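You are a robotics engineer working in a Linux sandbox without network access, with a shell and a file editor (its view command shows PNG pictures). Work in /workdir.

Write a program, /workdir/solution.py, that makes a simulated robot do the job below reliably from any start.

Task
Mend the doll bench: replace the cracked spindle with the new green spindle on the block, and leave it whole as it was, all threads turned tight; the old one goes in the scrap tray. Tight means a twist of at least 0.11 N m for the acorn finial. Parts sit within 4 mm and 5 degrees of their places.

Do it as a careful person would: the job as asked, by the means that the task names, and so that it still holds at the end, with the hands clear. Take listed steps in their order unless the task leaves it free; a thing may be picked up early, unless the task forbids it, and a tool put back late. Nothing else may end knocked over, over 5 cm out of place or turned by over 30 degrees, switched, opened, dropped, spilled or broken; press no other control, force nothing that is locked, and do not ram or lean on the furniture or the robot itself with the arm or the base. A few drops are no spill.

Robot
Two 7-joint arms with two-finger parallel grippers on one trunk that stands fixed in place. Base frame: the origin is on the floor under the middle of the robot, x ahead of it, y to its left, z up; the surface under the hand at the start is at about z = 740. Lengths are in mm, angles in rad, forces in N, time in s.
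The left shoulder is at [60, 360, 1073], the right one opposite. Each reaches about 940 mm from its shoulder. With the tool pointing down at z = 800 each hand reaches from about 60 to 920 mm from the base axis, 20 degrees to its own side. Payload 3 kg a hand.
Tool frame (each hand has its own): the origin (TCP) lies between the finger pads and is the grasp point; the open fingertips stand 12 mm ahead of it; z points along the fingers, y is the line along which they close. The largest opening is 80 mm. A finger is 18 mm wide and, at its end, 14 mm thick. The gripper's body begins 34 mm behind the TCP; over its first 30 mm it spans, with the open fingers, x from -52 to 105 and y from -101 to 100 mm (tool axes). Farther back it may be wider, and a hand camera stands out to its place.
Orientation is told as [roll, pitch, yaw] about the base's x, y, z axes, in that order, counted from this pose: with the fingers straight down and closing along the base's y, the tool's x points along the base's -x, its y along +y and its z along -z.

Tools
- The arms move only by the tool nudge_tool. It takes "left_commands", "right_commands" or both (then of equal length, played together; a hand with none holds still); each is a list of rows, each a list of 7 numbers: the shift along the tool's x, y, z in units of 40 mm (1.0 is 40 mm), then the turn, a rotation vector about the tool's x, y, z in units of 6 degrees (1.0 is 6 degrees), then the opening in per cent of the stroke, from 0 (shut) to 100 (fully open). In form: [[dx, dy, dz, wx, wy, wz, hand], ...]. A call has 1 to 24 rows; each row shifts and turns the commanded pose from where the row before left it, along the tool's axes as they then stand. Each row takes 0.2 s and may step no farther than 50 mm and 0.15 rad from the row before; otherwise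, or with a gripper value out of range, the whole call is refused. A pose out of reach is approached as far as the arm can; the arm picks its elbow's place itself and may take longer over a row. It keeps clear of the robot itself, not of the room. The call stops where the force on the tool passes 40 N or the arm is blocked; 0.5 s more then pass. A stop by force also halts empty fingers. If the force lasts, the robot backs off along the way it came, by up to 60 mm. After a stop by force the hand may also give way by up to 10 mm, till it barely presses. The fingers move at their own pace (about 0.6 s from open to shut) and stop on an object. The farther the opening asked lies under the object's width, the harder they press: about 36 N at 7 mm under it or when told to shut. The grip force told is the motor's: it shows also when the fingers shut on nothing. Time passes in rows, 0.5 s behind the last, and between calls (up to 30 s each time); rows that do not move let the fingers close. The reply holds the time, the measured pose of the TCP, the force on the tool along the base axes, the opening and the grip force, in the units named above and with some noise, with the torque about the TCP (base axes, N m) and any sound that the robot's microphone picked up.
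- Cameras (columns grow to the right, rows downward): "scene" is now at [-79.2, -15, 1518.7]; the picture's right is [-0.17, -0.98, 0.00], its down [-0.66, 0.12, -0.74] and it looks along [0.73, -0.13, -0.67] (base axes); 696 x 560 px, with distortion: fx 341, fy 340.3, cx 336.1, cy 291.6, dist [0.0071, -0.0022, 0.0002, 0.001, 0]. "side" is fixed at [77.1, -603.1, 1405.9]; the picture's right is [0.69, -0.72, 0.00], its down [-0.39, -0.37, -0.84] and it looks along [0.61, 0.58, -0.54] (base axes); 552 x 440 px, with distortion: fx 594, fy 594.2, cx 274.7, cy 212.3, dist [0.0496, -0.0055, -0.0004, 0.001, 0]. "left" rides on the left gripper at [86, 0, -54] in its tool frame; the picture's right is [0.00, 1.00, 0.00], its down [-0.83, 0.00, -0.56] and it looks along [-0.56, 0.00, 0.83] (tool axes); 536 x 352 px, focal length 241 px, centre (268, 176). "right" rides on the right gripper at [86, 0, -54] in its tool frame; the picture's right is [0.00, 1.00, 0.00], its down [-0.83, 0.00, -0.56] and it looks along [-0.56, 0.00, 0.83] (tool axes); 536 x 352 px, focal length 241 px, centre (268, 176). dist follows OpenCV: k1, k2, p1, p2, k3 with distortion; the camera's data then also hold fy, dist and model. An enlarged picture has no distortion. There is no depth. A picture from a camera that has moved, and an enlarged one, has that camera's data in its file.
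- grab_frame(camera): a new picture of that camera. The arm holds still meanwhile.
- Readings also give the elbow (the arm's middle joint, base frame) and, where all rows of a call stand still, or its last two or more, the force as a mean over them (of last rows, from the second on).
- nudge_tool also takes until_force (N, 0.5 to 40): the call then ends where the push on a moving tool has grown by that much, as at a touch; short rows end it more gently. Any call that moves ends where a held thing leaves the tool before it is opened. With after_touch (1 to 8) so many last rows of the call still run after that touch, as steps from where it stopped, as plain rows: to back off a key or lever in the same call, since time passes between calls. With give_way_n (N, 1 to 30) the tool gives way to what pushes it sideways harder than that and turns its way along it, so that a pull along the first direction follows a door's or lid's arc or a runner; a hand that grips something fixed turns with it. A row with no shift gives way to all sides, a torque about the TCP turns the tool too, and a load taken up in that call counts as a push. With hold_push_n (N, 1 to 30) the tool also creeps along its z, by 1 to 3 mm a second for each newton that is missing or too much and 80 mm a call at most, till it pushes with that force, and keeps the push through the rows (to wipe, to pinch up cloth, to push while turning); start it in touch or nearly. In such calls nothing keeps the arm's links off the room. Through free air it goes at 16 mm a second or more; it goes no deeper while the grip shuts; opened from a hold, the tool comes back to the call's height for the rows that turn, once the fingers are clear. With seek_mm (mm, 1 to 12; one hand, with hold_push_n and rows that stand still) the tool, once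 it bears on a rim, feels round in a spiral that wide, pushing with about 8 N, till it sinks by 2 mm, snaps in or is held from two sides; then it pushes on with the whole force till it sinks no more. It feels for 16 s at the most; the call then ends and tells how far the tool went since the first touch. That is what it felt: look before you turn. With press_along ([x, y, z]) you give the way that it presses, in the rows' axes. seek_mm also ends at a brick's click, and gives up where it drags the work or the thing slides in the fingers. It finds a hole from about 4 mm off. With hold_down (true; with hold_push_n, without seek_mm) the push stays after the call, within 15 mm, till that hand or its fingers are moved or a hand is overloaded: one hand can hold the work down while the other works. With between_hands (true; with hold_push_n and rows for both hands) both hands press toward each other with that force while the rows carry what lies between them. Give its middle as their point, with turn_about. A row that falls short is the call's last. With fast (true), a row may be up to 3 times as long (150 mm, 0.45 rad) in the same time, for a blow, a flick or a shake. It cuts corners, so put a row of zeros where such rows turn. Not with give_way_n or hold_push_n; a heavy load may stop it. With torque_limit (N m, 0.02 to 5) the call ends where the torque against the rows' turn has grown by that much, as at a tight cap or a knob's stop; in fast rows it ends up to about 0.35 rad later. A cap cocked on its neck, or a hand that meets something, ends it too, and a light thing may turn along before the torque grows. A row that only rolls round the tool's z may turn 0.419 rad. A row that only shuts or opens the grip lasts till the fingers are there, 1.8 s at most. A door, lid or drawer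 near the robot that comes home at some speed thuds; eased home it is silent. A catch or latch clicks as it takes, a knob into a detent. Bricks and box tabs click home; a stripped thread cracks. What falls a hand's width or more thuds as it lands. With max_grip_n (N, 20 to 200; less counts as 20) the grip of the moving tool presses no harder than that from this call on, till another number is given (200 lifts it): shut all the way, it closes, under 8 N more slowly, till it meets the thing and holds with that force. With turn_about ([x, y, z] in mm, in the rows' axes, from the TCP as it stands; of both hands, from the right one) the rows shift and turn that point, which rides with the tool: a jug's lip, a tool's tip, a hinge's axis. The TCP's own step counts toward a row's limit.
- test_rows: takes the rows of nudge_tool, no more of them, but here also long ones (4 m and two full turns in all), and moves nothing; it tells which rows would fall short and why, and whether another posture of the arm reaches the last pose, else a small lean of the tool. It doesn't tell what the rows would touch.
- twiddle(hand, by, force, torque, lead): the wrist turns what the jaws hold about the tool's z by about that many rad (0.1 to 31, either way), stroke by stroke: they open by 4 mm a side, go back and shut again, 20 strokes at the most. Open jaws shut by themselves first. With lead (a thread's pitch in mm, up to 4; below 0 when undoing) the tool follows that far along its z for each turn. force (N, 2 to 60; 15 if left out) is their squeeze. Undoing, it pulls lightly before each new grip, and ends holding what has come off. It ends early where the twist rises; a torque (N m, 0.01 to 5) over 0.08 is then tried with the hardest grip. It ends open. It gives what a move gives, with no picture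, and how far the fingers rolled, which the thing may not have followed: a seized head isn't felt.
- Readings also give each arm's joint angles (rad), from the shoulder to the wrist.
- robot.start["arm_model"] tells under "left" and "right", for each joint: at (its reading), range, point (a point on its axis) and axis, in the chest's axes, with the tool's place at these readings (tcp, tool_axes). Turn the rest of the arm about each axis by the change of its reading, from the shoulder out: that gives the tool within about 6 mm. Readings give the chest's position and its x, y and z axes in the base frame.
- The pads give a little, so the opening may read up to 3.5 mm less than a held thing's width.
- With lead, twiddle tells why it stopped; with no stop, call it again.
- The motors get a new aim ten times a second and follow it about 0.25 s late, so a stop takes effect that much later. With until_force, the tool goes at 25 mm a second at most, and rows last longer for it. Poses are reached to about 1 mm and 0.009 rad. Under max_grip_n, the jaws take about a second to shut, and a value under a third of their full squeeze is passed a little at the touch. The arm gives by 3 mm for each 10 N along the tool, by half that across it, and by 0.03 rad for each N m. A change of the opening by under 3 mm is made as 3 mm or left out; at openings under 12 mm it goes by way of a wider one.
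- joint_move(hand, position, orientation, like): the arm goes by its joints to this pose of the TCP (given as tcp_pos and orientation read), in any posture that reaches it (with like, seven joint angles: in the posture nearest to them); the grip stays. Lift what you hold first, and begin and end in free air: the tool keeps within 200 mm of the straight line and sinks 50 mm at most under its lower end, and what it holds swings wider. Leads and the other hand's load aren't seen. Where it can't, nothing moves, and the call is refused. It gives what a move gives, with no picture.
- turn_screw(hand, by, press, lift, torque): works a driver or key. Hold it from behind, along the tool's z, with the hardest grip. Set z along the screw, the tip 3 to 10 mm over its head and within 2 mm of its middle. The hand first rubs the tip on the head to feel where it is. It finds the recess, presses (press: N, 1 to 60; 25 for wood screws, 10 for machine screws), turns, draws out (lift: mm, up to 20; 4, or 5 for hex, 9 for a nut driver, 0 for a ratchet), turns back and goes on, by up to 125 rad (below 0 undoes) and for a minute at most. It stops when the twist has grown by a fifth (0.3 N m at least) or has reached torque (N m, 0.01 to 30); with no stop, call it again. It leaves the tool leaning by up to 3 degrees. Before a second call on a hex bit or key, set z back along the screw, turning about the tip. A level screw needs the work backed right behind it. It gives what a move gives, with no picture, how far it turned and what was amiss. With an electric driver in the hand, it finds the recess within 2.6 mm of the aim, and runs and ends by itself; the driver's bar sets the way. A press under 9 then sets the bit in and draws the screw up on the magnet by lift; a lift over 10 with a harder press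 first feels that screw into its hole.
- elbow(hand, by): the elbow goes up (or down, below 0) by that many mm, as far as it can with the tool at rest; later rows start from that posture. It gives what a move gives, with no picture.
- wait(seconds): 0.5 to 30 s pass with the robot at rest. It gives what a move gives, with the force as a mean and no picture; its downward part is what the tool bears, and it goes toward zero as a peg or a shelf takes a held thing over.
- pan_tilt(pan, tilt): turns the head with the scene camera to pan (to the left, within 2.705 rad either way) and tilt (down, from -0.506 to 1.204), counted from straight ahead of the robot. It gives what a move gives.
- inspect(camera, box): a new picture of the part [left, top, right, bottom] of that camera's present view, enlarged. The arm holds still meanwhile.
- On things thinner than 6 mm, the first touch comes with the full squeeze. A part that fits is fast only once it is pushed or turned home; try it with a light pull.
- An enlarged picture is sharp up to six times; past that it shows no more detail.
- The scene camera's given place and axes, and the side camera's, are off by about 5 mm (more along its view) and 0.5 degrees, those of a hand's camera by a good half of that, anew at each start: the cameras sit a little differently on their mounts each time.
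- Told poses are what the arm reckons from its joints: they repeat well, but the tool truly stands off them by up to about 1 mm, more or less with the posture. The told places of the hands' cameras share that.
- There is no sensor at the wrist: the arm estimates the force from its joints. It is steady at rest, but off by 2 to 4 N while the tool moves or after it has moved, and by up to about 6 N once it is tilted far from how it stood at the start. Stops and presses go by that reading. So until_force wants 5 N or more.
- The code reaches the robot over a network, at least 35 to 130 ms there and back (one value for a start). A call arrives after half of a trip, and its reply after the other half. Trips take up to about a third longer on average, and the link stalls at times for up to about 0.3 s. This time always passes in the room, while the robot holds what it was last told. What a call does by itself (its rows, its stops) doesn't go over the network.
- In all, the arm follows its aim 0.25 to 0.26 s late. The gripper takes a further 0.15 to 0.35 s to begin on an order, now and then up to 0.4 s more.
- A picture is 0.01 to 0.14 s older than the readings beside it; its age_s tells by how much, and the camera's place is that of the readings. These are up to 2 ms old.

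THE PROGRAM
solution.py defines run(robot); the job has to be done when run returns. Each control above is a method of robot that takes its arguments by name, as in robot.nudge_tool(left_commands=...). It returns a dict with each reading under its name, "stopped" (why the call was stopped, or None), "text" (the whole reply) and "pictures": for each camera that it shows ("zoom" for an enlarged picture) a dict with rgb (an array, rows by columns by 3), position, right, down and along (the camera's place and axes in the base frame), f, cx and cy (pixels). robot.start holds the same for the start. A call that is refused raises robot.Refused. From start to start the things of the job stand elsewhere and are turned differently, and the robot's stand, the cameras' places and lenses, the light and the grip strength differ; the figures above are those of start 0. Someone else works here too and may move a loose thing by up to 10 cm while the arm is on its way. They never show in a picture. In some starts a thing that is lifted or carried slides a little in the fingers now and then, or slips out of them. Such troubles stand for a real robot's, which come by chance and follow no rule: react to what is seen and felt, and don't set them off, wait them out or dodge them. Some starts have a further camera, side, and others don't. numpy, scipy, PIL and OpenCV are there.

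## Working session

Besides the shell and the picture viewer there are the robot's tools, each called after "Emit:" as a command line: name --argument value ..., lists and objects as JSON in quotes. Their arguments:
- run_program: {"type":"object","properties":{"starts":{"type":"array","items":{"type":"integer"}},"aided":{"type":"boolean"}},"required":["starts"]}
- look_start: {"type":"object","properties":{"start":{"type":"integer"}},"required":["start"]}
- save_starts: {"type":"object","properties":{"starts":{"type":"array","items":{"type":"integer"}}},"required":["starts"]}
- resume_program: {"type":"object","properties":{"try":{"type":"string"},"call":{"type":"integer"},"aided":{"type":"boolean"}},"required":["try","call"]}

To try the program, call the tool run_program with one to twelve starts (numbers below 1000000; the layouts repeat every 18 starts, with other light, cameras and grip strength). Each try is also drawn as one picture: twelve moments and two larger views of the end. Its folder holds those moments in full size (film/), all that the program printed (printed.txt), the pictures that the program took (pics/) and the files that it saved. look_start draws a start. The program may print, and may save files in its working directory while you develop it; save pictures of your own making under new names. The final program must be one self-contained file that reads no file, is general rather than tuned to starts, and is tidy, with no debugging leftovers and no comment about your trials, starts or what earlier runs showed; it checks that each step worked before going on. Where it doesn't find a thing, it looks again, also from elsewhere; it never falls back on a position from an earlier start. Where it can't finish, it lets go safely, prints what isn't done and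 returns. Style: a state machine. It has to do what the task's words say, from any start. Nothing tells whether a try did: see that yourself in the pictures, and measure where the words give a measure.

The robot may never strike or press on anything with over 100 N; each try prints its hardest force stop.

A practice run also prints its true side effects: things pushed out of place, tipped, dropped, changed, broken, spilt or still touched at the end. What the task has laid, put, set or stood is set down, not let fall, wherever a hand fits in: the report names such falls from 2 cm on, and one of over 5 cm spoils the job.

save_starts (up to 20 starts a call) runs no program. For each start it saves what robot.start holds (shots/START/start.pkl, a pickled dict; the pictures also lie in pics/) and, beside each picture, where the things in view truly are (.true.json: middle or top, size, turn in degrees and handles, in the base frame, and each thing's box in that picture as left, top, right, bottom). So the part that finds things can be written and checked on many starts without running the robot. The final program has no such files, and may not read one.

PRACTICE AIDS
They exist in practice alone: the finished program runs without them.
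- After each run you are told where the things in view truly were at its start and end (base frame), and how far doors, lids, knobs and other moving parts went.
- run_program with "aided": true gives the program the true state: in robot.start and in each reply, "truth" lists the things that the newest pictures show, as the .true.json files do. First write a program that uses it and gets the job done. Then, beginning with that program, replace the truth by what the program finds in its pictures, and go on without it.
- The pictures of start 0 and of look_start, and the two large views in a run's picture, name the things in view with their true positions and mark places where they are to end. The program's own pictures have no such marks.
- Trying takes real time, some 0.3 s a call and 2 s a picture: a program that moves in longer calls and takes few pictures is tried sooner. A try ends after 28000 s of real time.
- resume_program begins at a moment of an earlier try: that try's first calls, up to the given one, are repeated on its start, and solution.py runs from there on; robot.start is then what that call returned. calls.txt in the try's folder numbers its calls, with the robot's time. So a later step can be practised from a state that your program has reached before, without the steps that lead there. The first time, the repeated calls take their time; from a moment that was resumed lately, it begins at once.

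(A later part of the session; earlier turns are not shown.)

```bash
cd /workdir; cat dev/src/p1_shapes.py dev/src/p2_vision.py
```

```text
"""Mend the doll bench: swap its cracked spindle for the new one and build it up again.

One hand, the worker, handles all parts. The other, the holder, presses the seat onto the
table wherever the worker pulls or twists. Things are found by fitting their outlines to
pictures, and moves are checked against a model of the arms and of what is on the table.
Lengths are in mm, angles in rad, forces in N; a pose is a 4 x 4 matrix in the base frame.
"""
import enum
import itertools
from collections import namedtuple

import cv2
import numpy as np
from scipy import ndimage
from scipy.spatial.transform import Rotation

TABLE_Z = 740.0
UP = np.array([0.0, 0.0, 1.0])
DEG = np.pi / 180


# ------------------------------------------------------------------------------ geometry

def pose(place=(0, 0, 0), axes=None):
    result = np.eye(4)
    result[:3, 3] = place
    if axes is not None:
        result[:3, :3] = axes
    return result


def turn(axis, angle):
    return pose(axes=Rotation.from_euler(axis, angle).as_matrix())


def nudged(twist):
    """The pose that shifts by twist[:3] and turns by the rotation vector twist[3:]."""
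    return pose(twist[:3], Rotation.from_rotvec(twist[3:]).as_matrix())


def apply(where, points):
    return np.asarray(points, float) @ where[:3, :3].T + where[:3, 3]


def heading(vector):
    return float(np.arctan2(vector[1], vector[0]))


def level(angle):
    return np.array([np.cos(angle), np.sin(angle), 0.0])


def wrapped(angle):
    return (angle + np.pi) % (2 * np.pi) - np.pi


def gap(a, b):
    """How far apart two poses are, and the angle between them."""
    between = np.linalg.inv(a) @ b
    return np.linalg.norm(between[:3, 3]), Rotation.from_matrix(between[:3, :3]).magnitude()


# -------------------------------------------------------------------------------- shapes
# A shape is a list of convex solids. Its origin is the middle of its foot, z points up and
# x runs along it. The bench's origin is under the middle of its back; its seat is at -y.

GREEN, YELLOW, GREY, PALE, PLAIN, HIDDEN = range(1, 7)
Solid = namedtuple("Solid", "corners colour")


def block(xs, ys, zs, colour):
    return Solid(np.array(list(itertools.product(xs, ys, zs)), float), colour)


def lathe(profile, colour, x=0.0, y=0.0):
    """A turned piece from its (height, radius) pairs."""
    ring = np.array([level(a) for a in np.arange(16) * np.pi / 8]) * 1.01
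    return Solid(np.vstack([ring * radius + (x, y, z) for z, radius in profile]), colour)


def placed(shape, where):
    return [Solid(apply(where, solid.corners), solid.colour) for solid in shape]


SEAT_Z = 75.0
POST_XS = (-88.0, 88.0)
SPINDLE_XS = (-51.0, -17.0, 17.0, 51.0)
SPINDLE_Z, RAIL_Z, CREST_Z, ACORN_Z, STUD_TOP = 63.0, 161.0, 173.0, 191.0, 201.0
SPINDLE_LENGTH = 108.0
SPINDLE_GRIP_Z = 89.0
THREAD_TURNS = 6.0
THREAD_PITCH = 1.0

FRAME = [block((-105, 105), (-80, 15), (57, SEAT_Z), GREEN)]
for post_x in POST_XS:
    FRAME += [lathe([(SEAT_Z, 6.8), (96, 8), (101.5, 6.3)], GREEN, post_x),
              lathe([(101.5, 6.3), (108.5, 8), (RAIL_Z - 0.1, 7.1)], GREEN, post_x),
              lathe([(RAIL_Z, 4), (CREST_Z - 0.1, 4)], PLAIN, post_x),
              lathe([(CREST_Z, 4), (189, 4)], PLAIN, post_x),
              lathe([(189, 3), (200, 3), (STUD_TOP, 2)], PLAIN, post_x)]
    FRAME += [lathe([(0, 9), (57, 11)], HIDDEN, post_x, y) for y in (0, -66)]

SPINDLE = [lathe([(0, 4.2), (11.9, 4.4)], PLAIN),
           lathe([(12, 6.2), (29, 6.7), (36, 5.4)], GREEN),
           lathe([(36, 5.4), (40.5, 6.4), (45, 5.4)], GREEN),
           lathe([(45, 5.4), (63, 5.8), (97, 4.6)], GREEN),
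           lathe([(97, 3.2), (103, 3.2), (SPINDLE_LENGTH, 0.8)], PLAIN)]
RAIL = [block((-103, 103), (-11, 11), (0, 12), GREEN)]
CREST = [block((-103, 103), (-9, 9), (0, 18), YELLOW),
         Solid(np.array([(66 * np.cos(a), y, 18 + 22 * np.sin(a))
                         for a in np.linspace(0, np.pi, 17) for y in (-7.2, 7.2)]), YELLOW)]
ACORN = [lathe([(0, 8.3), (4, 11.3), (14.5, 12), (21.5, 9.5), (27, 4.3), (30.6, 2)], GREEN)]
TRAY = [Solid(np.array([(x * (72 + 8 * np.cos(a)), y * (47 + 8 * np.sin(a)), z)
                        for x, y, z in itertools.product((-1, 1), (-1, 1), (0, 32))
                        for a in (0, np.pi / 4, np.pi / 2)]), GREY)]
TRAY_FLOOR = 4.0
STAND = [block((-27, 83), (-30, 30), (0, 24), PALE)]     # its origin is under the new spindle
IN_STAND = pose((0, 0, 12))


def bounds(shape):
    """The low and high corners of a box round each solid."""
    return np.array([[solid.corners.min(0), solid.corners.max(0)] for solid in shape])


def skin(shape):
    """Points spread along the edges of those boxes."""
    points = []
    for low, high in bounds(shape):
        counts = np.ceil((high - low) / 15).astype(int) + 1
        cells = np.indices(counts).reshape(3, -1).T
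        on_edge = ((cells == 0) | (cells == counts - 1)).sum(1) >= 2
        points.append(low + (high - low) * cells[on_edge] / (counts - 1))
    points = np.vstack(points)
    return points[np.unique(np.rint(points / 9), axis=0, return_index=True)[1]]


def finger_solids(width):
    """The two fingers at this opening, in the tool frame and a little too large."""
    sections = [(13, 10, -0.5, 15.5), (-7, 10.5, -0.5, 17), (-40, 13, 5, 32)]
    return [Solid(np.array([(sx * x, side * (width / 2 + y), z) for z, x, *ys in pair
                            for y in ys for sx in (-1, 1)], float), HIDDEN)
            for side in (-1, 1) for pair in (sections[:2], sections[1:])]


# -------------------------------------------------------------------------------- vision

Fit = namedtuple("Fit", "pose support count")
ON_TABLE = (60, 60, 0, 0, 0, 0.8)       # how far a fit may shift and turn, in the shape's axes
ROUND_ON_TABLE = (60, 60, 0, 0, 0, 0)
CAMERA_PLAY = (3, 3, 4, 0.006, 0.006, 0.006)
WORKTOP = block((480, 900), (-550, 450), (TABLE_Z - 1, TABLE_Z), PLAIN)
BALL_CORNERS = np.array([c for c in itertools.product((-1, 0, 1), repeat=3) if any(c)], float)
BALL_CORNERS *= 1.15 / np.linalg.norm(BALL_CORNERS, axis=1, keepdims=True)


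def ramp(value, low, high):
    return np.clip((value - low) / (high - low), 0, 1).astype(np.float32)


def sample(image, pixels):
    """The image's values at these (x, y) places, 0 outside it."""
    return ndimage.map_coordinates(image, [pixels[..., 1], pixels[..., 0]], order=1)


def told_pose(picture):
    axes = np.column_stack([picture[key] for key in ("right", "down", "along")])
    return pose(picture["position"], axes)


class Camera:
    """A camera, with what is known of how it sits differently from the way it is told."""

    def __init__(self, name, picture, carrier=np.eye(4)):
        self.name = name
        self.mount = np.linalg.inv(carrier) @ told_pose(picture)
        self.focal, self.centre = picture["f"], np.array([picture["cx"], picture["cy"]])
        self.size = np.array(picture["rgb"].shape[1::-1])
        self.error = np.zeros(6)

    def box(self, points, carrier=np.eye(4)):
        """The part of the picture that shows these points."""
        local = apply(np.linalg.inv(carrier @ self.mount), points)
        pixels = np.clip(local[:, :2] / local[:, 2:] * self.focal + self.centre, 0, self.size - 1)
        return [int(x) for x in (*pixels.min(0), *pixels.max(0))]


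class View:
    """A picture, sorted by colours, with the depth at which the robot's own parts cover it."""

    def __init__(self, camera, picture, fingers, balls):
        self.camera = camera
        self.told = told_pose(picture)
        self.focal = picture["f"]
        self.centre = np.array([picture["cx"], picture["cy"]]) - 0.5
        rgb = picture["rgb"].astype(np.float32)
        self.size = np.array(rgb.shape[1::-1])
        self.cover = np.where(self.draw(fingers)[0] > 0, 0, np.inf)
        for middle, radius in balls:
            depth = apply(np.linalg.inv(self.pose), middle)[2] - radius
            inside = self.draw([Solid(middle + radius * BALL_CORNERS, HIDDEN)])[0] > 0
            self.cover[inside] = np.minimum(self.cover[inside], depth)
        self.cover = ndimage.minimum_filter(self.cover, 5)
        self.masked = self.cover < np.inf

        r, g, b = cv2.split(cv2.GaussianBlur(rgb, (0, 0), 0.6))
        self.tint = {GREEN: g - r, YELLOW: (r + g) / 2 - b, GREY: b - r, PALE: r - b}
        r, g, b = np.log(r + 8), np.log(g + 8), np.log(b + 8)
        green = ramp(g - np.maximum(r, b), 0.1, 0.26)
        yellow = np.minimum(ramp(np.minimum(r, g) - b, 0.6, 0.9), ramp(r - g, -0.15, -0.05))
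        warmth = cv2.GaussianBlur(r - b, (0, 0), 1.0)
        dull = (green + yellow < 0.3) & ~self.masked
        table = dull & (self.draw([WORKTOP])[0] > 0)
        table |= np.sum(table) < 500
        warmth -= np.percentile(warmth[table], 70, method="nearest")
        light = g - np.median(g[table & (abs(warmth) < 0.06)])
        grey = ramp(-warmth, 0.1, 0.26) * ramp(-light, -0.25, -0.05) * (1 - green)
        pale = ramp(warmth, 0.05, 0.17) * (1 - green) * (1 - yellow)
        self.match = {GREEN: green, YELLOW: yellow, GREY: grey, PALE: pale}
        self.wood = dull & (abs(warmth) + 0.2 * np.maximum(light, 0) < 0.13)

    @property
    def pose(self):
        return self.told @ nudged(self.camera.error)

    def pixels(self, local):
        return local[..., :2] / np.maximum(local[..., 2:], 1.0) * self.focal + self.centre

    def project(self, points):
        return self.pixels(apply(np.linalg.inv(self.pose), points))

    def lookup(self, image, pixels, outside):
        x, y = np.moveaxis(np.rint(pixels).astype(int), -1, 0)
        inside = (x >= 0) & (y >= 0) & (x < self.size[0]) & (y < self.size[1])
        return np.where(inside, image[y * inside, x * inside], outside)

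    def draw(self, solids):
        """An image of the solids' colours, the highest on top, and their rims in camera axes."""
        inverse = np.linalg.inv(self.pose)
        labels = np.zeros(self.size[::-1], np.uint8)
        rims = [None] * len(solids)
        for i in np.argsort([solid.corners[:, 2].max() for solid in solids], kind="stable"):
            local = apply(inverse, solids[i].corners)
            ahead, behind = local[local[:, 2] >= 10], local[local[:, 2] < 10]
            if len(ahead) < 3:
                continue
            share = (ahead[:, None, 2:] - 10) / (ahead[:, None, 2:] - behind[:, 2:])
            cuts = ahead[:, None] + share * (behind - ahead[:, None])
            local = np.vstack([ahead, cuts.reshape(-1, 3)])
            pixels = self.pixels(local).astype(np.float32)
            hull = cv2.convexHull(pixels, returnPoints=False)[:, 0]
            cv2.fillConvexPoly(labels, np.rint(pixels[hull] * 8).astype(np.int32),
                               solids[i].colour, shift=3)
            rims[i] = local[hull]
        return labels, rims

    def taken_by(self, solids):
        """The pixels on or next to these solids."""
        return ndimage.maximum_filter(self.draw(solids)[0], 5) > 0

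    def outline(self, solids, others):
        """Points on the colour edges that the solids should show, with normals and colours."""
        labels, rims = self.draw(solids + others)
        shown = [(rim, solid.colour) for rim, solid in zip(rims, solids)
                 if rim is not None and solid.colour != HIDDEN]
        if not shown:
            return np.zeros((0, 3)), np.zeros((0, 2)), np.zeros(0, int)
        starts = np.vstack([rim for rim, _ in shown])
        ends = np.vstack([np.roll(rim, -1, 0) for rim, _ in shown])
        colours = np.concatenate([np.full(len(rim), colour) for rim, colour in shown])
        steps = self.pixels(ends) - self.pixels(starts)
        lengths = np.linalg.norm(steps, axis=1) + 1e-9
        total = np.cumsum(lengths)
        along = np.arange(0.5, total[-1], np.clip(total[-1] / 400, 1.5, 4))
        edge = np.searchsorted(total, along)
        share = (1 - (total[edge] - along) / lengths[edge])[:, None]
        near, far = (1 - share) / starts[edge, 2:], share / ends[edge, 2:]
        points = (starts[edge] * near + ends[edge] * far) / (near + far)
        normals = steps[edge, ::-1] * (1, -1) / lengths[edge, None]
        colours = colours[edge]
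        pixels = self.pixels(points)
        inner = self.lookup(labels, pixels - 1.2 * normals, HIDDEN)
        outer = self.lookup(labels, pixels + 2.2 * normals, HIDDEN)
        plain = colours == PLAIN
        keep = (inner == colours) & (outer != colours) & (outer != HIDDEN)
        keep &= ~plain | (outer == GREEN) | (outer == YELLOW)
        keep &= points[:, 2] < self.lookup(self.cover, pixels, 0)
        normals[plain] *= -1
        return points[keep], normals[keep], np.where(plain, outer, colours)[keep]

    def edges(self, pixels, normals, colours, reach):
        """How far along each normal the picture's edge lies, and how clear it is (0 to 1)."""
        offsets = np.arange(-reach - 3, reach + 3.1, 0.5)
        lines = pixels[:, None] + normals[:, None] * offsets[:, None]
        match, tint = np.zeros((2,) + lines.shape[:2])
        for colour in np.unique(colours):
            rows = colours == colour
            match[rows] = sample(self.match[colour], lines[rows])
            tint[rows] = sample(self.tint[colour], lines[rows])
        smooth = ndimage.uniform_filter1d(match, 3, axis=1)
        drop = smooth[:, 3:-9] - smooth[:, 9:-3]
        best = np.argmax(drop * (1 - 0.4 * abs(offsets[6:-6]) / reach), axis=1)
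        rows = np.arange(len(best))
        window = best[:, None] + np.arange(2, 11)
        slope = np.maximum(-np.gradient(tint, axis=1)[rows[:, None], window], 1e-6) ** 2
        return (slope * offsets[window]).sum(1) / slope.sum(1), ramp(drop[rows, best], 0.2, 0.6)


def fit(shape, start, views, play, others=(), reach=12, calibrate=()):
    """Moves the shape, and the cameras to calibrate, till its outline lies on the pictures'."""
    play = np.concatenate([play] + [CAMERA_PLAY] * len(calibrate)) + 1e-9
    state = np.concatenate([np.zeros(6)] + [camera.error for camera in calibrate])
    reaches = [r for r in (30, 20, 12, 8, 5) if r <= reach] + [3, 3, 3]
    for reach in reaches:
        where = start @ nudged(state[:6])
        slopes, misses, weights = [], [], []
        for view in views:
            points, normals, colours = view.outline(placed(shape, where), list(others))
            miss, weight = view.edges(view.pixels(points), normals, colours, reach)
            pull = np.column_stack([normals, -(normals * points[:, :2]).sum(1) / points[:, 2]])
            pull *= view.focal / points[:, 2:]
            to_shape = np.linalg.inv(where) @ view.pose
            own_pull = pull @ to_shape[:3, :3].T
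            slope = np.zeros((len(points), len(state)))
            slope[:, :6] = np.hstack([own_pull, np.cross(apply(to_shape, points), own_pull)])
            if view.camera in calibrate:
                first = 6 + 6 * calibrate.index(view.camera)
                slope[:, first:first + 6] = -np.hstack([pull, np.cross(points, pull)])
            slopes.append(slope)
            misses.append(miss)
            weights.append(weight)
        slope, miss, weight = np.vstack(slopes) * play, np.hstack(misses), np.hstack(weights)
        left = miss
        for scale in (0.6, 0.4, 0.25, 0.2):
            weighed = slope.T * weight / (1 + (left / (scale * reach)) ** 2) / 2
            step = np.linalg.solve(weighed @ slope + np.eye(len(state)), weighed @ miss - state / play)
            left = miss - slope @ step
        state += step * play
        for i, camera in enumerate(calibrate):
            camera.error = state[6 + 6 * i:12 + 6 * i].copy()
    agree = weight * (abs(left) < 1.5)
    leverage = np.column_stack([np.ones(len(left)), abs(slope[:, :6][:, play[:6] > 10])])
    support = np.min(agree @ leverage / (leverage.sum(0) + 1e-9))
    return Fit(start @ nudged(state[:6]), float(support), len(left))


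def candidates(shape, rest, views, spots, others, count):
    """The likeliest poses of a shape that rests like this over one of these table spots."""
    solids = [solid for solid in placed(shape, rest) if solid.colour < PLAIN]
    random = np.random.default_rng(0)
    core, colours = [], []
    for solid in solids:
        number = int(np.clip(np.ptp(solid.corners, axis=0).max() / 8, 2, 20))
        core.append(random.dirichlet(np.full(len(solid.corners), 2 / len(solid.corners)), number)
                    @ solid.corners)
        colours += [solid.colour] * number
    core, colours = np.vstack(core), np.array(colours)
    corners = np.vstack([solid.corners for solid in solids])
    low, high = corners.min(0) - 16, corners.max(0) + 16
    shares = [(x, y, 0.5) for x in np.linspace(0, 1, 5) for y in np.linspace(0, 1, 5)
              if {x, y} & {0, 1}]
    halo = low + np.array(shares) * (high - low)
    anchor = core[np.argmin(np.linalg.norm(core[:, :2], axis=1))]

    maps = []
    for view in views:
        unseen = view.taken_by(others) | view.masked
        match = {c: ndimage.maximum_filter(view.match[c], 3) for c in set(colours)}
        match[0] = np.maximum.reduce(list(match.values()))
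        maps.append({c: np.where(unseen, np.nan, image) for c, image in match.items()})

    def shows(points, colour):
        values = np.array([view.lookup(match[colour], view.project(points), np.nan)
                           for view, match in zip(views, maps)])
        axes = (0,) + tuple(range(2, values.ndim))
        return np.nansum(values, axes) / (np.isfinite(values).sum(axes) + 0.1 * values[0, 0].size)

    spots = np.column_stack([spots, np.full(len(spots), TABLE_Z)])
    spots = spots[shows(spots + anchor * UP, 0) > 0.45]
    if not len(spots):
        return []
    size = np.ptp(corners[:, :2], axis=0).max()
    yaws = np.arange(0, 360, 6 if size > 50 else 360) * DEG
    scores = np.zeros((len(spots), len(yaws)))
    for k, yaw in enumerate(yaws):
        for colour in set(colours):
            points = apply(turn("z", yaw), core[colours == colour])
            scores[:, k] += shows(spots[:, None] + points, colour) / len(set(colours))
        scores[:, k] -= 0.7 * shows(spots[:, None] + apply(turn("z", yaw), halo), 0)
    found = []
    while len(found) < count and scores.max() > 0.2:
        i, k = np.unravel_index(scores.argmax(), scores.shape)
        found.append(pose(spots[i]) @ turn("z", yaws[k]) @ rest)
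        close = np.linalg.norm(spots - spots[i], axis=1) < 25
        scores[np.ix_(close, abs(wrapped(yaws - yaws[k])) < 0.5)] = 0
    return found


def find(shape, rests, views, spots, others=(), count=4):
    """The best fit of a shape that rests on the table in one of the given ways."""
    best = Fit(None, 0.0, 0)
    for rest in rests:
        resting = placed(shape, rest)
        for guess in candidates(shape, rest, views, spots, list(others), count):
            result = fit(resting, guess @ np.linalg.inv(rest), views, ON_TABLE, others, reach=8)
            if result.count >= 15 and result.support > best.support:
                best = result._replace(pose=result.pose @ rest)
    return best


class TableMap:
    """Where the table is bare, and how far any point is from the unknown things on it."""

    CELL = 10.0
    CORNER = np.array([250.0, -850.0, TABLE_Z])
    SHAPE = (100, 170, 40)
    STEEPEST, TALLEST = 2.7, 280.0      # of what is taken to rise behind the bare table

    def __init__(self, views, known):
        cells = np.stack([*np.indices(self.SHAPE[:2]), np.zeros(self.SHAPE[:2])], -1)
        cells = cells * self.CELL + self.CORNER
        seen, bare, covered = np.zeros((3,) + self.SHAPE[:2])
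        for view in views:
            pixels = view.project(cells)
            taken = view.taken_by(known)
            open_to_view = view.lookup(~taken & ~view.masked, pixels, False)
            seen += open_to_view
            bare += open_to_view & view.lookup(view.wood, pixels, False)
            covered += view.lookup(taken, pixels, False)
        top = np.where(seen > 0, bare > 0.4 * seen, covered > 0)
        blobs, count = ndimage.label(~top)
        top |= (np.bincount(blobs.ravel(), minlength=count + 1) < 10)[blobs]
        blobs, _ = ndimage.label(ndimage.binary_opening(top, np.ones((3, 3))))
        self.top = blobs == 1 + np.bincount(blobs.ravel(), minlength=2)[1:].argmax()
        self.spots = cells[self.top][:, :2]
        self.shore = ndimage.distance_transform_edt(self.top) * self.CELL

        rows = np.arange(self.SHAPE[0])[:, None]
        front = np.median(self.top.argmax(0)[self.top.any(0)])
        last_bare = np.maximum.accumulate(np.where(self.top, rows, front + 3), axis=0)
        self.heights = np.clip((rows - last_bare) * self.CELL * self.STEEPEST, 0, self.TALLEST)
        empty = np.arange(self.SHAPE[2]) * self.CELL >= self.heights[..., None]
        self.distances = (ndimage.distance_transform_edt(empty) - 0.5) * self.CELL

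    def index(self, points):
        return np.moveaxis((np.asarray(points) - self.CORNER) / self.CELL, -1, 0)

    def inland(self, points):
        """How far these points lie within the bare table."""
        return ndimage.map_coordinates(self.shore, self.index(points)[:2], order=1)

    def distance(self, points):
        return ndimage.map_coordinates(self.distances, self.index(points), order=1, mode="nearest")
```

```bash
cd /workdir; cat dev/src/p3_arms.py dev/src/p4_hand.py dev/src/p5_room.py
```

```text
# ---------------------------------------------------------------------------------- arms

HAND_BALLS = np.array(      # x, y, z and radius, in the tool frame
    [(0, y, z, 23) for y in np.linspace(-81, 81, 7) for z in (-55, -90)]
    + [(-35, 0, -64, 23), (88, 0, -65, 22), (58, 0, -85, 15), (35, 0, -100, 15),
       (0, 0, -135, 52), (0, 0, -165, 70), (0, 0, -215, 52), (0, 0, -265, 52)], float)


def tool_pose(place, yaw, tilt=0.0):
    """Fingers down; at yaw 0 the camera looks along x. A tilt lifts the camera's side."""
    return pose(place) @ turn("z", yaw) @ turn("y", np.pi + tilt)


def yaw_of(tool):
    return heading(tool[:3, 1]) - np.pi / 2


def tilt_of(tool):
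    return float(np.arctan2(-tool[:3, 2] @ level(yaw_of(tool)), -tool[2, 2]))


def raised(where, height):
    return pose(UP * height) @ where


def at_height(where, z):
    return raised(where, z - where[2, 3])


def finger_balls(width):
    return np.array([(0, side * (width / 2 + y), z, radius) for side in (-1, 1)
                     for y, z, radius in ((7, 4, 8), (10, -10, 10), (15, -24, 12))])


class Arm:
    """One arm's kinematics, and balls that stand for its body."""

    def __init__(self, model, chest):
        self.at, self.limits = np.array(model["at"]), np.array(model["range"])
        self.points = apply(chest, model["point"])
        self.axes = np.array(model["axis"]) @ chest[:3, :3].T
        self.axes /= np.linalg.norm(self.axes, axis=1, keepdims=True)
        self.tool = chest @ pose(model["tcp"], np.array(model["tool_axes"]).T)
        self.shoulder = self.points[0]
        self.sign = np.sign(self.axes[0, 2])

    def middle_yaw(self, place):
        """The yaw of a hand over this place whose last joint is in the middle of its range."""
        return heading(place - self.shoulder) - self.sign * self.limits[6].mean()

    def unwound_yaw(self, tool):
        middle = self.middle_yaw(tool[:3, 3])
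        return middle + wrapped(yaw_of(tool) - middle)

    def chain(self, joints):
        """For each row of joint angles: the joints' points and axes, and the tool's pose."""
        moved = np.tile(np.eye(4), (len(joints), 1, 1))
        points, axes = np.zeros((2, len(joints), 7, 3))
        for i, (point, axis) in enumerate(zip(self.points, self.axes)):
            points[:, i] = moved[:, :3, :3] @ point + moved[:, :3, 3]
            axes[:, i] = moved[:, :3, :3] @ axis
            step = np.tile(np.eye(4), (len(joints), 1, 1))
            step[:, :3, :3] = Rotation.from_rotvec(np.outer(joints[:, i] - self.at[i], axis)).as_matrix()
            step[:, :3, 3] = point - step[:, :3, :3] @ point
            moved = moved @ step
        return points, axes, moved @ self.tool

    def solve(self, goals):
        """Elbow-up joint angles for the goals, and how far these stay from their limits."""
        joints = np.tile([0, 0.3, 0, 1.8, 0, 0.8, 0], (len(goals), 1))
        joints[:, 0] = [self.sign * heading(goal[:3, 3] - self.shoulder) for goal in goals]
        joints[:, 6] = [joints[i, 0] - self.sign * yaw_of(goal) for i, goal in enumerate(goals)]
        for _ in range(14):
            points, axes, tools = self.chain(joints)
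            turning = Rotation.from_matrix(goals[:, :3, :3] @ tools[:, :3, :3].transpose(0, 2, 1))
            error = np.hstack([(goals - tools)[:, :3, 3] / 400, turning.as_rotvec()])
            rates = np.concatenate([np.cross(axes, tools[:, None, :3, 3] - points) / 400, axes], 2)
            rates[:, 2] = 0
            step = np.linalg.solve(rates @ rates.transpose(0, 2, 1) + 1e-3 * np.eye(7),
                                   rates @ error[..., None])[..., 0]
            joints += step * np.minimum(1, 0.5 / (abs(step).max(1, keepdims=True) + 1e-9))
        middle = self.limits[6].mean()
        joints[:, 6] = middle + wrapped(joints[:, 6] - middle)
        slack = np.minimum(joints - self.limits[:, 0], self.limits[:, 1] - joints)
        slack[:, 3] = np.minimum(slack[:, 3], joints[:, 3] - 0.6)
        return joints, np.where(np.linalg.norm(error, axis=1) < 0.005, slack.min(1), -1.0)

    def balls(self, joints, tools, extra):
        """Middles and radii of the forearm's and hand's balls, and of extra ones on the tool."""
        points, axes, _ = self.chain(joints)
        elbow, wrist, across = points[:, 3], points[:, 5], axes[:, 5]
        forearm = [(0, 0, 58), (0, 78, 58), (0, -78, 58), (0.25, 70, 50), (0.25, -70, 50),
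                   (0.5, 0, 80), (0.75, 0, 75), (1, 0, 90)]
        middles = [wrist + share * (elbow - wrist) + aside * across for share, aside, _ in forearm]
        hand = np.vstack([HAND_BALLS, extra])
        on_tool = hand[:, :3] @ tools[:, :3, :3].transpose(0, 2, 1) + tools[:, None, :3, 3]
        return (np.concatenate([np.stack(middles, 1), on_tool], 1),
                np.concatenate([[radius for *_, radius in forearm], hand[:, 3]]))

    def between(self, start, goal, step, angle_step):
        """Poses after the start up to the goal, turning the way the last joint allows."""
        yaws = self.unwound_yaw(start), self.unwound_yaw(goal)
        tilts = tilt_of(start), tilt_of(goal)
        turning = np.hypot(yaws[1] - yaws[0], tilts[1] - tilts[0])
        count = int(max(np.linalg.norm((goal - start)[:3, 3]) / step, turning / angle_step)) + 1
        ends = [np.array([*end[:3, 3], yaw, tilt]) for end, yaw, tilt in zip((start, goal), yaws, tilts)]
        return [tool_pose(row[:3], *row[3:]) for row in np.linspace(*ends, count + 1)[1:-1]] + [goal]


# --------------------------------------------------------------------------------- hands

class Setback(Exception):
    """A step went wrong in a way that a fresh look and another try may mend."""


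class Hand:
    """One arm with its gripper and camera. It is moved on from the pose it was last told."""

    def __init__(self, robot, name, readings):
        self.robot, self.name, self.readings = robot, name, readings
        chest = pose(readings["chest position"], np.array(readings["chest axes"]).T)
        self.arm = Arm(readings["arm_model"][name], chest)
        self.side = np.sign(self.arm.shoulder[1])
        self.camera = Camera(name, readings["pictures"][name], self.pose)
        self.aim = self.pose
        self.opening = min(self.width, 80.0)
        self.load = None        # the part held,
        self.grip = None        # and its pose in the tool frame

    def read(self, key):
        return np.array(self.readings[f"{self.name}_{key}"], float)

    @property
    def pose(self):
        axes = Rotation.from_euler("xyz", self.read("orientation")).as_matrix()
        return pose(self.read("tcp_pos"), axes * (-1, 1, -1))

    @property
    def width(self):
        return float(self.read("gripper_width"))

    def call(self, control, /, **arguments):
        reply = getattr(self.robot, control)(**arguments)
        self.readings.update(reply)
        return reply

    def play(self, steps, **options):
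        """One row for each (pose, opening); returns why the rows were stopped, if they were."""
        for first in range(0, len(steps), 24):
            rows = []
            for goal, self.opening in steps[first:first + 24]:
                step = np.linalg.inv(self.aim) @ goal
                turning = Rotation.from_matrix(step[:3, :3]).as_rotvec(degrees=True)
                rows.append(np.round([*step[:3, 3] / 40, *turning / 6, self.opening / 0.8], 7).tolist())
                self.aim = goal
            reply = self.call("nudge_tool", **{f"{self.name}_commands": rows}, **options)
            stop = reply["stopped"] or ("out of reach" if "out of reach" in reply["text"] else None)
            if stop or "hold_push_n" in options:
                self.aim = self.pose
            if stop:
                return stop
        return None

    def follow(self, path, opening=None, **options):
        opening = self.opening if opening is None else opening
        return self.play([(where, opening) for where in path + path[-1:]], **options)

    def reach(self, goal, step=20.0, **options):
        """A straight move that may end at a touch."""
        return self.follow(self.arm.between(self.aim, goal, step, step * 0.006), **options)

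    def go(self, path, opening=None):
        """A move through free air, which has to arrive."""
        stop = self.follow(path, opening)
        shift, angle = gap(self.pose, path[-1])
        if not stop and (shift > 1.3 or angle > 0.013):
            self.aim = self.pose
            stop = self.reach(path[-1], 10)
        if stop:
            raise Setback(f"the {self.name} hand was stopped: {stop}")

    def move(self, goal, step=20.0, opening=None):
        self.go(self.arm.between(self.aim, goal, step, min(step * 0.006, 0.14)), opening)

    def open(self, width):
        self.play([(self.aim, width)])

    def shut(self, force=200):
        self.play([(self.aim, 0.0)] * 2, max_grip_n=force)

    def roll(self, start, angle):
        """Poses from the start on that turn the hand about its own line, anticlockwise from above."""
        count = int(abs(angle) / 0.41) + 1
        return [start @ turn("z", -angle * i / count) for i in range(1, count + 1)]

    def push(self, force, **options):
        """Presses straight down with this force."""
        along = [float(x) for x in -self.aim[2, :3]]
        return self.play([(self.aim, self.opening)] * 3, hold_push_n=force, press_along=along, **options)

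    def sink(self, goal, force):
        """Goes slowly down to the goal; tells whether it got there without meeting this force."""
        free = self.resting_force()
        for _ in range(4):
            stop = self.reach(goal, 2.5, until_force=force)
            if stop and "left the tool" in stop:
                raise Setback(stop)
            if not stop:
                return True
            if self.resting_force() - free > 0.6 * force:
                break
        return False

    def resting_force(self):
        """The upward force on the tool, at rest."""
        self.call("wait", seconds=0.5)
        return float(self.read("wrist_force")[2])

    def balls(self, joints, tools, opening=None):
        extra = finger_balls(self.width if opening is None else opening)
        return self.arm.balls(joints, tools, extra)

    def balls_now(self):
        middles, radii = self.balls(self.read("joint angles")[None], self.pose[None])
        return middles[0], radii


# -------------------------------------------------------------- the things and their room

class Thing:
    """Something on the table: its shape, its last known pose and the parts that it carries."""

    def __init__(self, name, shape):
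        self.name, self.shape, self.pose = name, shape, None
        self.boxes, self.skin = bounds(shape), skin(shape)
        self.round = np.ptp(self.boxes[..., 0]) < 50
        self.rests = [np.eye(4)]    # the ways it can lie on the table
        self.riders = []

    def members(self):
        return [self] + self.riders

    def solids(self):
        return placed(self.shape, self.pose)

    def whole(self):
        """Its shape with those of its riders."""
        return self.shape + [solid for part in self.riders for solid in placed(part.shape, part.rest)]

    def settle(self, where):
        self.pose = where
        for part in self.riders:
            part.pose = where @ part.rest

    def distance(self, points):
        local = apply(np.linalg.inv(self.pose), points)
        squares = np.full(local.shape[:-1], np.inf)
        for low, high in self.boxes:
            outside = np.maximum(np.maximum(low - local, local - high), 0)
            squares = np.minimum(squares, np.einsum("...i,...i", outside, outside))
        return np.sqrt(squares)


class Part(Thing):
    """A piece of the bench, with its seat there and the way it is gripped."""

    def __init__(self, name, shape, seat, grip_z, width, clear):
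        super().__init__(name, shape)
        self.seat = pose(seat)      # its pose in the bench's frame
        self.grip_z = grip_z        # of the grasp point above its foot
        self.width = width          # what the jaws read on it
        self.clear = clear          # the lift that frees it from the bench
        self.base = None            # the thing that it rides on,
        self.rest = None            # and its pose in that thing's frame

    def put_on(self, base, rest=None):
        if self.base:
            self.base.riders.remove(self)
        self.base, self.rest = base, rest
        if base:
            base.riders.append(self)
            self.pose = None if base.pose is None else base.pose @ rest

    def grasps(self):
        """Tool poses on the upright part, in its own frame."""
        return [tool_pose(UP * self.grip_z, a * DEG) for a in range(0, 360, 10 if self.round else 180)]


class Room:
    """Tells how much clearance poses of a hand leave, and finds ways between them."""

    def __init__(self, hands, things):
        self.hands, self.things, self.map = hands, things, None

    def standing(self, skip=()):
        held = [hand.load for hand in self.hands]
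        return [t for t in self.things if t.pose is not None and t not in held and t not in skip]

    def solids(self, skip=()):
        return [solid for thing in self.standing(skip) for solid in thing.solids()]

    def distance(self, points, skip=()):
        result = self.map.distance(points) if self.map else np.full(points.shape[:-1], 500.0)
        for thing in self.standing(skip):
            result = np.minimum(result, thing.distance(points))
        return result

    def clearance(self, hand, goals, opening=None, touch=(), skip=(), slack=0.12, alone=False):
        """For each goal the least gap to anything; far below 0 where it is out of easy reach.

        Fingers and load may meet the things in touch; those in skip count for nothing.
        """
        goals = np.array(goals)
        joints, slacks = hand.arm.solve(goals)
        middles, radii = hand.balls(joints, goals, opening)
        body, fingers = slice(0, -6), slice(-6, None)
        gaps = [self.distance(middles[:, body], skip) - radii[body],
                middles[:, body, 2] - radii[body] - TABLE_Z + 5,
                self.distance(middles[:, fingers], [*skip, *touch]) - radii[fingers]]
        if hand.load:
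            points = apply(hand.grip, hand.load.skin) @ goals[:, :3, :3].transpose(0, 2, 1)
            points += goals[:, None, :3, 3]
            gaps.append(self.distance(points, [*skip, *touch]))
            middles = np.concatenate([middles, points[:, ::3]], 1)
            radii = np.concatenate([radii, np.zeros(points[:, ::3].shape[1])])
        for other in self.hands:
            if other is not hand and not alone:
                gaps += [np.linalg.norm(middles - middle, axis=2) - radii - radius
                         for middle, radius in zip(*other.balls_now())]
        return np.where(slacks > slack, np.hstack(gaps).min(1), 100 * slacks - 200)

    def roomiest(self, hand, goals, above=40, **options):
        """The index of the goal with the most room, there and above it, and little turning."""
        room = np.minimum(self.clearance(hand, goals, **options),
                          self.clearance(hand, [raised(goal, above) for goal in goals], **options))
        now = hand.arm.unwound_yaw(hand.aim)
        turning = np.array([abs(hand.arm.unwound_yaw(goal) - now) for goal in goals])
        best = int(np.argmax(np.minimum(room, 25) - 1.5 * turning))
        if room[best] < -2:
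            raise Setback(f"the {hand.name} hand has no room at {goals[best][:3, 3].round()}")
        return best

    def travel(self, hand, goal, opening=None):
        """Moves the hand by the shortest clear way: straight, or level at some height."""
        start = hand.aim
        low, high = sorted((start[2, 3], goal[2, 3]))
        heights = [high, low] + [z for z in np.arange(low + 30, 1200, 40) if z < high]
        heights += list(np.arange(high + 30, 1200, 40))
        ways = [[start, goal]]
        ways += [[start, at_height(start, z), at_height(goal, z), goal] for z in heights]
        best, most = None, -np.inf
        for way in ways:
            path = sum((hand.arm.between(a, b, 15, 0.15) for a, b in zip(way, way[1:])), [start])
            room = self.clearance(hand, path, opening, slack=0.03)
            wanted = np.full(len(room), 22.0)
            for end, spot in ((0, start), (-1, goal)):
                away = np.linalg.norm((np.array(path) - spot)[:, :2, 3], axis=1)
                wanted = np.minimum(wanted, room[end] - 3 + 0.5 * away)
            lack = (room - wanted).min()
            if lack > most:
                best, most = way, lack
            if lack >= 0:
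                break
        if most < -20:
            raise Setback(f"the {hand.name} hand has no clear way to {goal[:3, 3].round()}")
        path = []
        for a, b in zip(best, best[1:]):
            if max(gap(a, b)) > 0.01 or b is goal:
                path += path[-1:] + hand.arm.between(a, b, 42, 0.14)
        hand.go(path, opening)
```

```bash
cd /workdir; cat dev/src/p6_scene.py dev/src/p7_plans.py
```

```text
# ----------------------------------------------------------------------------- the scene

FOUND = 0.5             # the share of an outline that has to be seen to believe a fit
ALL_SPOTS = np.mgrid[330:1050:6, -750:750:6].reshape(2, -1).T.astype(float)
BENCH_MIDDLE = np.array([0.0, -32.5, 0.0])
LYING = pose((SPINDLE_LENGTH / 2, 0, 6)) @ turn("y", -np.pi / 2)    # the foot points along x


def footing(where):
    """The level pose on the table under this one."""
    return pose((*where[:2, 3], TABLE_Z)) @ turn("z", heading(where[:3, 1]) - np.pi / 2)


class Scene(Room):
    """The things of the job, found in pictures and followed from there on."""

    def __init__(self, hands, head_camera):
        self.head_camera = head_camera
        self.bench = Thing("bench", FRAME)
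        self.tray = Thing("tray", TRAY)
        self.stand = Thing("block", STAND)
        self.spindles = [Part("spindle", SPINDLE, (x, 0, SPINDLE_Z), SPINDLE_GRIP_Z, 9.8, 22)
                         for x in SPINDLE_XS]
        self.new = Part("new spindle", SPINDLE, (0, 0, SPINDLE_Z), SPINDLE_GRIP_Z, 9.8, 22)
        self.rail = Part("rail", RAIL, (0, 0, RAIL_Z), 14, 21.0, 48)
        self.crest = Part("crest board", CREST, (0, 0, CREST_Z), 20, 17.0, 36)
        self.finials = [Part("finial", ACORN, (x, 0, ACORN_Z), 16, 23.0, 20) for x in POST_XS]
        self.cracked = None
        for part in (*self.spindles, self.rail, self.crest, *self.finials):
            part.put_on(self.bench, part.seat)
        self.new.put_on(self.stand, IN_STAND)
        super().__init__(hands, [*self.bench.members(), self.tray, self.stand, self.new])

    def look(self, hand=None, at=None):
        """A view from a hand's camera or the head's, enlarged if there are points to look at."""
        camera = hand.camera if hand else self.head_camera
        call = (hand or self.hands[0]).call
        if at is None:
            picture = call("grab_frame", camera=camera.name)["pictures"][camera.name]
        else:
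            picture = call("inspect", camera=camera.name, box=camera.box(at, hand.pose))["pictures"]["zoom"]
        return self.view_of(camera, picture, hand)

    def view_of(self, camera, picture, hand):
        fingers = placed(finger_solids(hand.width), hand.pose) if hand else []
        balls = [ball for other in self.hands if other is not hand for ball in zip(*other.balls_now())]
        return View(camera, picture, fingers, balls)

    def look_at_back(self, hand):
        corners = itertools.product((-125, 125), (-15, 15), (55, 265))
        return self.look(hand, apply(self.bench.pose, list(corners)))

    def background(self, thing):
        """The solids of all that isn't this thing or on it, held parts too."""
        held = [solid for hand in self.hands if hand.load not in (None, thing)
                for solid in placed(hand.load.shape, hand.pose @ hand.grip)]
        return self.solids(thing.members()) + held

    def track(self, thing, views, reach=20, calibrate=()):
        """Fits a thing near where it was; tells whether it is there."""
        foot = footing(thing.pose)
        rest = np.linalg.inv(foot) @ thing.pose
        play = ROUND_ON_TABLE if thing.round and rest[2, 2] > 0.9 else ON_TABLE
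        errors = [camera.error for camera in calibrate]
        result = fit(placed(thing.whole(), rest), foot, views, play, self.background(thing),
                     reach, calibrate)
        if result.support < FOUND or result.count < 25:
            for camera, error in zip(calibrate, errors):
                camera.error = error
            return False
        thing.settle(footing(result.pose) @ rest)
        return True

    def search(self, thing, views, radius=np.inf):
        """Looks for a thing all over the table, or this far round where it was."""
        spots = ALL_SPOTS
        if thing.pose is not None:
            spots = spots[np.linalg.norm(spots - thing.pose[:2, 3], axis=1) < radius]
        result = find(thing.whole(), thing.rests, views, spots, self.background(thing), 6)
        if result.support > 0.4:
            thing.settle(result.pose)
        return result.support > 0.4

    def refind(self, thing, hand):
        """Sees from this hand where a thing is now; tells how far it has moved."""
        before = thing.pose
        view = self.look(hand)
        if hand.load:
            self.check_grip(hand, view)
        if not self.track(thing, [view]):
            raise Setback(f"the {thing.name} isn't where it was")
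        shift, angle = gap(before, thing.pose)
        return shift + 100 * angle

    def check_grip(self, hand, view):
        """Follows the held part where the view shows that it has slid between the fingers."""
        part = hand.load
        if abs(hand.width - part.width) > 4:
            raise Setback(f"the {part.name} is no longer held")
        end_on = view.camera is hand.camera and not part.round
        play = (0 if end_on else 3, 0.7 * (view.camera is hand.camera), 3, 0, 0.1, 0)
        result = fit(placed(part.shape, hand.grip), hand.pose, [view], play, self.background(part))
        slide = np.linalg.inv(hand.pose) @ result.pose
        foot = apply(hand.grip, part.skin[part.skin[:, 2] < 5])
        shift = np.linalg.norm(apply(slide, foot) - foot, axis=1).max()
        if result.support > FOUND and result.count >= 20 and shift > (1.5 if view.camera is hand.camera else 0.5):
            hand.grip = slide @ hand.grip

    def misfit(self, part, view):
        """How far, in mm, the view shows a part off its seat on the bench."""
        play = (1, 0.3, 8, 0, 0.1, 0)
        result = fit(part.shape, part.pose, [view], play, self.background(part))
        off = np.linalg.inv(self.bench.pose @ part.seat) @ result.pose
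        print("misfit", part.name, off[:3, 3].round(2), round(off[2, 0] / DEG, 2), round(result.support, 2), result.count)
        if result.support < 0.4:
            return np.inf
        return np.linalg.norm(apply(off, part.skin) - part.skin, axis=1).max()

    def crack_marks(self, view):
        """For each spindle, the share of its near side that isn't green."""
        marks = []
        for spindle in self.spindles:
            facing = heading(view.pose[:3, 3] - spindle.pose[:3, 3])
            points = [spindle.pose[:3, 3] + 5.5 * level(facing + a) + UP * z
                      for a in np.linspace(-0.7, 0.7, 9) for z in np.linspace(46, 78, 33)]
            marks.append(np.mean(1 - view.lookup(view.match[GREEN], view.project(points), 1)))
        return np.array(marks)


# --------------------------------------------------------------------------------- plans

HOLD_TILT = -64 * DEG
HANGING = np.linalg.inv(tool_pose(UP * SPINDLE_GRIP_Z, 0))     # the grip on a spindle's top
LYING_GRASPS = [np.linalg.inv(LYING) @ tool_pose((-28, 0, 13 + 0.1 * tilt), yaw, tilt * DEG)
                for yaw in (0, np.pi) for tilt in (0, 14, 26)]
Laying = namedtuple("Laying", "spindle arc")    # its pose when laid, and the tool's way there


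def moved(points, poses):
    """The points as each of the poses places them."""
    return np.asarray(points, float) @ poses[:, :3, :3].transpose(0, 2, 1) + poses[:, None, :3, 3]


def hold_poses(bench, spot):
    """The holder's way onto this spot of the seat: back and high, back, over it, on it."""
    x, y = spot
    return [bench @ tool_pose((x, y, SEAT_Z + z), np.pi / 2, HOLD_TILT)
            for y, z in ((-140, 130), (-100, 30), (y, 30), (y, 15.5))]


def layings(middle, grip):
    """The ways to lay a spindle down from this grip, with its middle over that pose.

    One that hangs is stood on its foot and tipped over; it then turns about the fingertips.
    """
    spindle = middle @ LYING
    if abs(grip[2, 2]) < 0.7:
        return [Laying(spindle, [spindle @ np.linalg.inv(grip)])]
    length = grip[2, 3] - 10.5
    tips = [(SPINDLE_LENGTH / 2 - length * np.sin(lean), 0, length * np.cos(lean) + 4 * np.sin(lean))
            for lean in np.linspace(27, 77, 11) * DEG]
    return [Laying(spindle, [middle @ tool_pose(tip, np.pi * (side > 0), side * tilt) @ pose(-10 * UP)
                             for tip, tilt in zip(tips, np.linspace(27, last_tilt, 11) * DEG)])
            for side, last_tilt in ((1, 27), (1, 14), (1, 0), (-1, 0))]


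class Planner:
    """Chooses where the bench, the parts and the hands go."""

    def __init__(self, scene, worker, holder):
        self.scene, self.worker, self.holder = scene, worker, holder
        self.thread_spot = (-30 * holder.side, -60)     # leaves room round both finials

    @property
    def pull_spot(self):
        x = self.scene.cracked.seat[0, 3]
        return x - 17 * np.sign(x), -27

    def lookout(self, side, distance, height):
        """A clear pose of the worker whose camera sees the bench from that side, or None."""
        bench = self.scene.bench.pose
        yaw = heading(bench[:3, 0]) + side + np.pi
        place = bench[:3, 3] - distance * level(yaw) + UP * height
        homeward = level(heading(self.worker.arm.shoulder - place))
        goals = [tool_pose(place + homeward * back, yaw) for back in range(0, 121, 20)]
        room = self.scene.clearance(self.worker, goals, 60, slack=0.25)
        return next((goal for goal, free in zip(goals, room) if free > 20), None)

    def watch_pose(self):
        """A pose of the holder whose camera faces the bench's back."""
        bench = self.scene.bench.pose
        goals = [bench @ turn("z", a * DEG) @ tool_pose((0, -215, 250), np.pi / 2, -42 * DEG)
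                 for a in (0, 10, -10, 20, -20)]
        room = self.scene.clearance(self.holder, goals, 80, slack=0.25, alone=True)
        return goals[int(np.argmax(np.minimum(room, 25)))]

    def bench_way(self, goal):
        """Poses of the bench on the clearest of a few ways to the goal, and the room it leaves."""
        scene, bench = self.scene, self.scene.bench
        start, end = (np.array([*apply(where, BENCH_MIDDLE), heading(where[:3, 0])])
                      for where in (bench.pose, goal))
        end[3] = start[3] + wrapped(end[3] - start[3])
        points = skin(bench.whole())
        best, most = None, -np.inf
        for shifted, turned in ((0.5, 0.5), (1, 0), (0, 1), (0.5, 0), (1, 0.5)):
            via = start + (end - start) * (shifted, shifted, 0, turned)
            way = [bench.pose]
            for a, b in ((start, via), (via, end)):
                count = int(max(np.linalg.norm(b[:3] - a[:3]) / 14, abs(b[3] - a[3]) / 0.08)) + 1
                way += [pose(row[:3]) @ turn("z", row[3]) @ pose(-BENCH_MIDDLE)
                        for row in np.linspace(a, b, count + 1)[1:]]
            swept = moved(points, np.array(way))
            room = np.minimum(scene.distance(swept, bench.members()).min(1),
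                              scene.map.inland(swept[:, points[:, 2] < 5]).min(1))
            room = room.min() + max(0, 15 - room[0])
            if room > most + 3:
                best, most = way, room
            if room > 25:
                break
        return best, most

    def work_pose(self):
        """The nearest pose of the bench at which both hands work with ease."""
        scene, bench = self.scene, self.scene.bench
        now, members = bench.pose, bench.members()
        goals, costs = [], []
        for facing in (60, 70, 80, 90, 100):
            yaw = -self.holder.side * facing * DEG - np.pi / 2
            for shift in itertools.product(range(-260, 261, 20), range(-260, 261, 20), [0]):
                goals.append(pose(apply(now, BENCH_MIDDLE) + shift) @ turn("z", yaw) @ pose(-BENCH_MIDDLE))
                costs.append(np.linalg.norm(shift) + 40 * abs(wrapped(yaw - heading(now[:3, 0]))))
        goals, costs = np.array(goals), np.array(costs)

        def demand(values, least, wanted):
            nonlocal goals, costs
            costs = (costs + 200 * np.maximum(wanted - values, 0) / (wanted - least))[values > least]
            goals = goals[values > least]
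            if not len(goals):
                raise Setback("there is no place to work on the bench")

        posts = [(x, 0, 250) for x in POST_XS]
        reach = np.linalg.norm((moved(posts, goals) - self.worker.arm.shoulder)[..., :2], axis=2)
        demand(np.minimum(770 - reach.max(1), reach.min(1) - 380), 0, 35)
        demand(scene.map.inland(moved(bench.skin[bench.skin[:, 2] < 5], goals)).min(1), 25, 50)
        demand(scene.distance(moved(bench.skin, goals), members).min(1), 12, 45)
        demand(scene.map.distance(moved(posts, goals)).min(1), 110, 140)
        demand(scene.new.distance(moved([(x, 0, 100) for x in (-88, 0, 88)], goals)).min(1), 70, 150)
        for step in (hold_poses(np.eye(4), self.pull_spot)[3], *hold_poses(np.eye(4), self.thread_spot)[1::2]):
            demand(self.holder.arm.solve(goals @ step)[1], 0.3, 0.55)
            demand(scene.clearance(self.holder, goals @ step, 24, skip=members, alone=True), 5, 15)
        order = np.argsort(costs)[:60]
        goals, costs = goals[order], costs[order]
        demand(np.array([self.bench_way(goal)[1] for goal in goals]), 8, 22)
        best, least = None, np.inf
        for i in np.argsort(costs)[:12]:
            if costs[i] < least:
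                bench.settle(goals[i])
                room = self.scrap_room()
                bench.settle(now)
                if costs[i] + 15 * max(0, 15 - room) < least:
                    best, least = goals[i], costs[i] + 15 * max(0, 15 - room)
        return best

    def bare_poses(self, near, radius):
        """Level poses, turned all ways, on bare table within this distance of a point."""
        spots = self.scene.map.spots
        spots = spots[(np.rint(spots / 10) % 2 == 0).all(1)]
        spots = spots[np.linalg.norm(spots - near[:2], axis=1) < radius]
        turns = np.array([turn("z", a * DEG) for a in range(0, 360, 30)])
        return (np.array([pose((*spot, TABLE_Z)) for spot in spots])[:, None] @ turns).reshape(-1, 4, 4)

    def parking_pose(self, hand):
        """Where to stand the held part: on bare table, near by and out of the way."""
        scene, part = self.scene, hand.load
        poses = self.bare_poses(hand.arm.shoulder, 770)
        feet = moved(part.skin[part.skin[:, 2] < 5], poses)
        inland = scene.map.inland(feet).min(1)
        poses, feet, inland = poses[inland > 30], feet[inland > 30], inland[inland > 30]
        apart = scene.distance(feet).min(1)
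        goals = poses @ np.linalg.inv(hand.grip)
        turning = abs(wrapped(np.arctan2(-goals[:, 0, 1], goals[:, 1, 1]) - yaw_of(hand.aim)))
        costs = np.linalg.norm((goals - hand.aim)[:, :2, 3], axis=1) + 25 * turning
        costs += 3 * np.maximum(90 - inland, 0) + 5 * np.maximum(45 - apart, 0)
        order = np.argsort(np.where(apart > 22, costs, np.inf))[:np.sum(apart > 22)]
        best, least = None, np.inf
        for first in range(0, len(order), 400):
            batch = order[first:first + 400]
            if costs[batch[0]] > least:
                break
            room = scene.clearance(hand, goals[batch], part.width + 17, slack=0.3)
            totals = np.where(room > 6, costs[batch] + 15 * np.maximum(22 - room, 0), np.inf)
            if totals.min() < least:
                best, least = poses[batch[totals.argmin()]], totals.min()
        if best is None:
            raise Setback(f"there is no place to put down the {part.name}")
        return best

    def laying_room(self, hand, layings, alone=False, touch=()):
        load, hand.load = hand.load, None
        rooms = [self.scene.clearance(hand, [laying.arc[end] for laying in layings], 24, touch,
                                      [self.scene.cracked], 0.2, alone) for end in (0, -1)]
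        hand.load = load
        return np.minimum(*rooms)

    def tray_laying(self, hand, grip, alone=False):
        """The best way to lay a spindle in the tray from this grip, and the room it leaves."""
        tray = self.scene.tray
        outline = [(54, 0, 0), (-54, 0, 0), *itertools.product((-42, -18), (-28, 28), [0])]
        options, margins = [], []
        for x, y, yaw in itertools.product((-14, 0, 14), (-14, 0, 14), range(0, 360, 20)):
            middle = pose((x, y, TRAY_FLOOR)) @ turn("z", yaw * DEG)
            margin = (np.array([77, 52]) - abs(apply(middle, outline)[:, :2])).min()
            if margin > 8:
                options += layings(tray.pose @ middle, grip)
                margins += [margin] * (len(options) - len(margins))
        room = np.minimum(self.laying_room(hand, options, alone, [tray]), 18)
        best = int(np.argmax(room + 0.4 * np.minimum(margins, 20)))
        return options[best], room[best]

    def scrap_grasps(self, hand):
        """The grasps on a lying spindle with which this hand has most room at the tray, and that room."""
        rooms = [self.tray_laying(hand, np.linalg.inv(grasp), True)[1] for grasp in LYING_GRASPS]
        return [grasp for grasp, room in zip(LYING_GRASPS, rooms) if room > max(rooms) - 5], max(rooms)

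    def scrap_room(self):
        """The room that is left at the tray, less some if it takes the holder to get there."""
        room = self.tray_laying(self.worker, HANGING, alone=True)[1]
        return room if room > 11 else max(room, self.scrap_grasps(self.holder)[1] - 7)

    def handover_laying(self, giver, taker):
        """A way to lay the spindle on the table where the other hand can pick it up."""
        scene = self.scene
        middles = self.bare_poses(taker.arm.shoulder, 760)
        middles = middles[np.linalg.norm((middles[:, :3, 3] - giver.arm.shoulder)[:, :2], axis=1) < 760]
        around = moved(list(itertools.product((-55, 0, 55), (-25, 25), [5])), middles)
        space = np.minimum(scene.map.inland(around) - 25, scene.distance(around)).min(1)
        order = np.argsort(-space)[:300]
        options = [laying for middle in middles[order] for laying in layings(middle, giver.grip)]
        space = np.repeat(space[order], len(options) // len(order))
        picks = [scene.clearance(taker, [laying.spindle @ grasp for laying in options], 30,
                                 slack=0.25, alone=True) for grasp in self.scrap_grasps(taker)[0]]
        room = np.minimum(self.laying_room(giver, options), np.max(picks, axis=0))
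        if room.max() < 3:
            raise Setback("there is no place to hand the spindle over")
        return options[int(np.argmax(np.minimum(room, 14) + 0.1 * np.minimum(space, 70)))]
```

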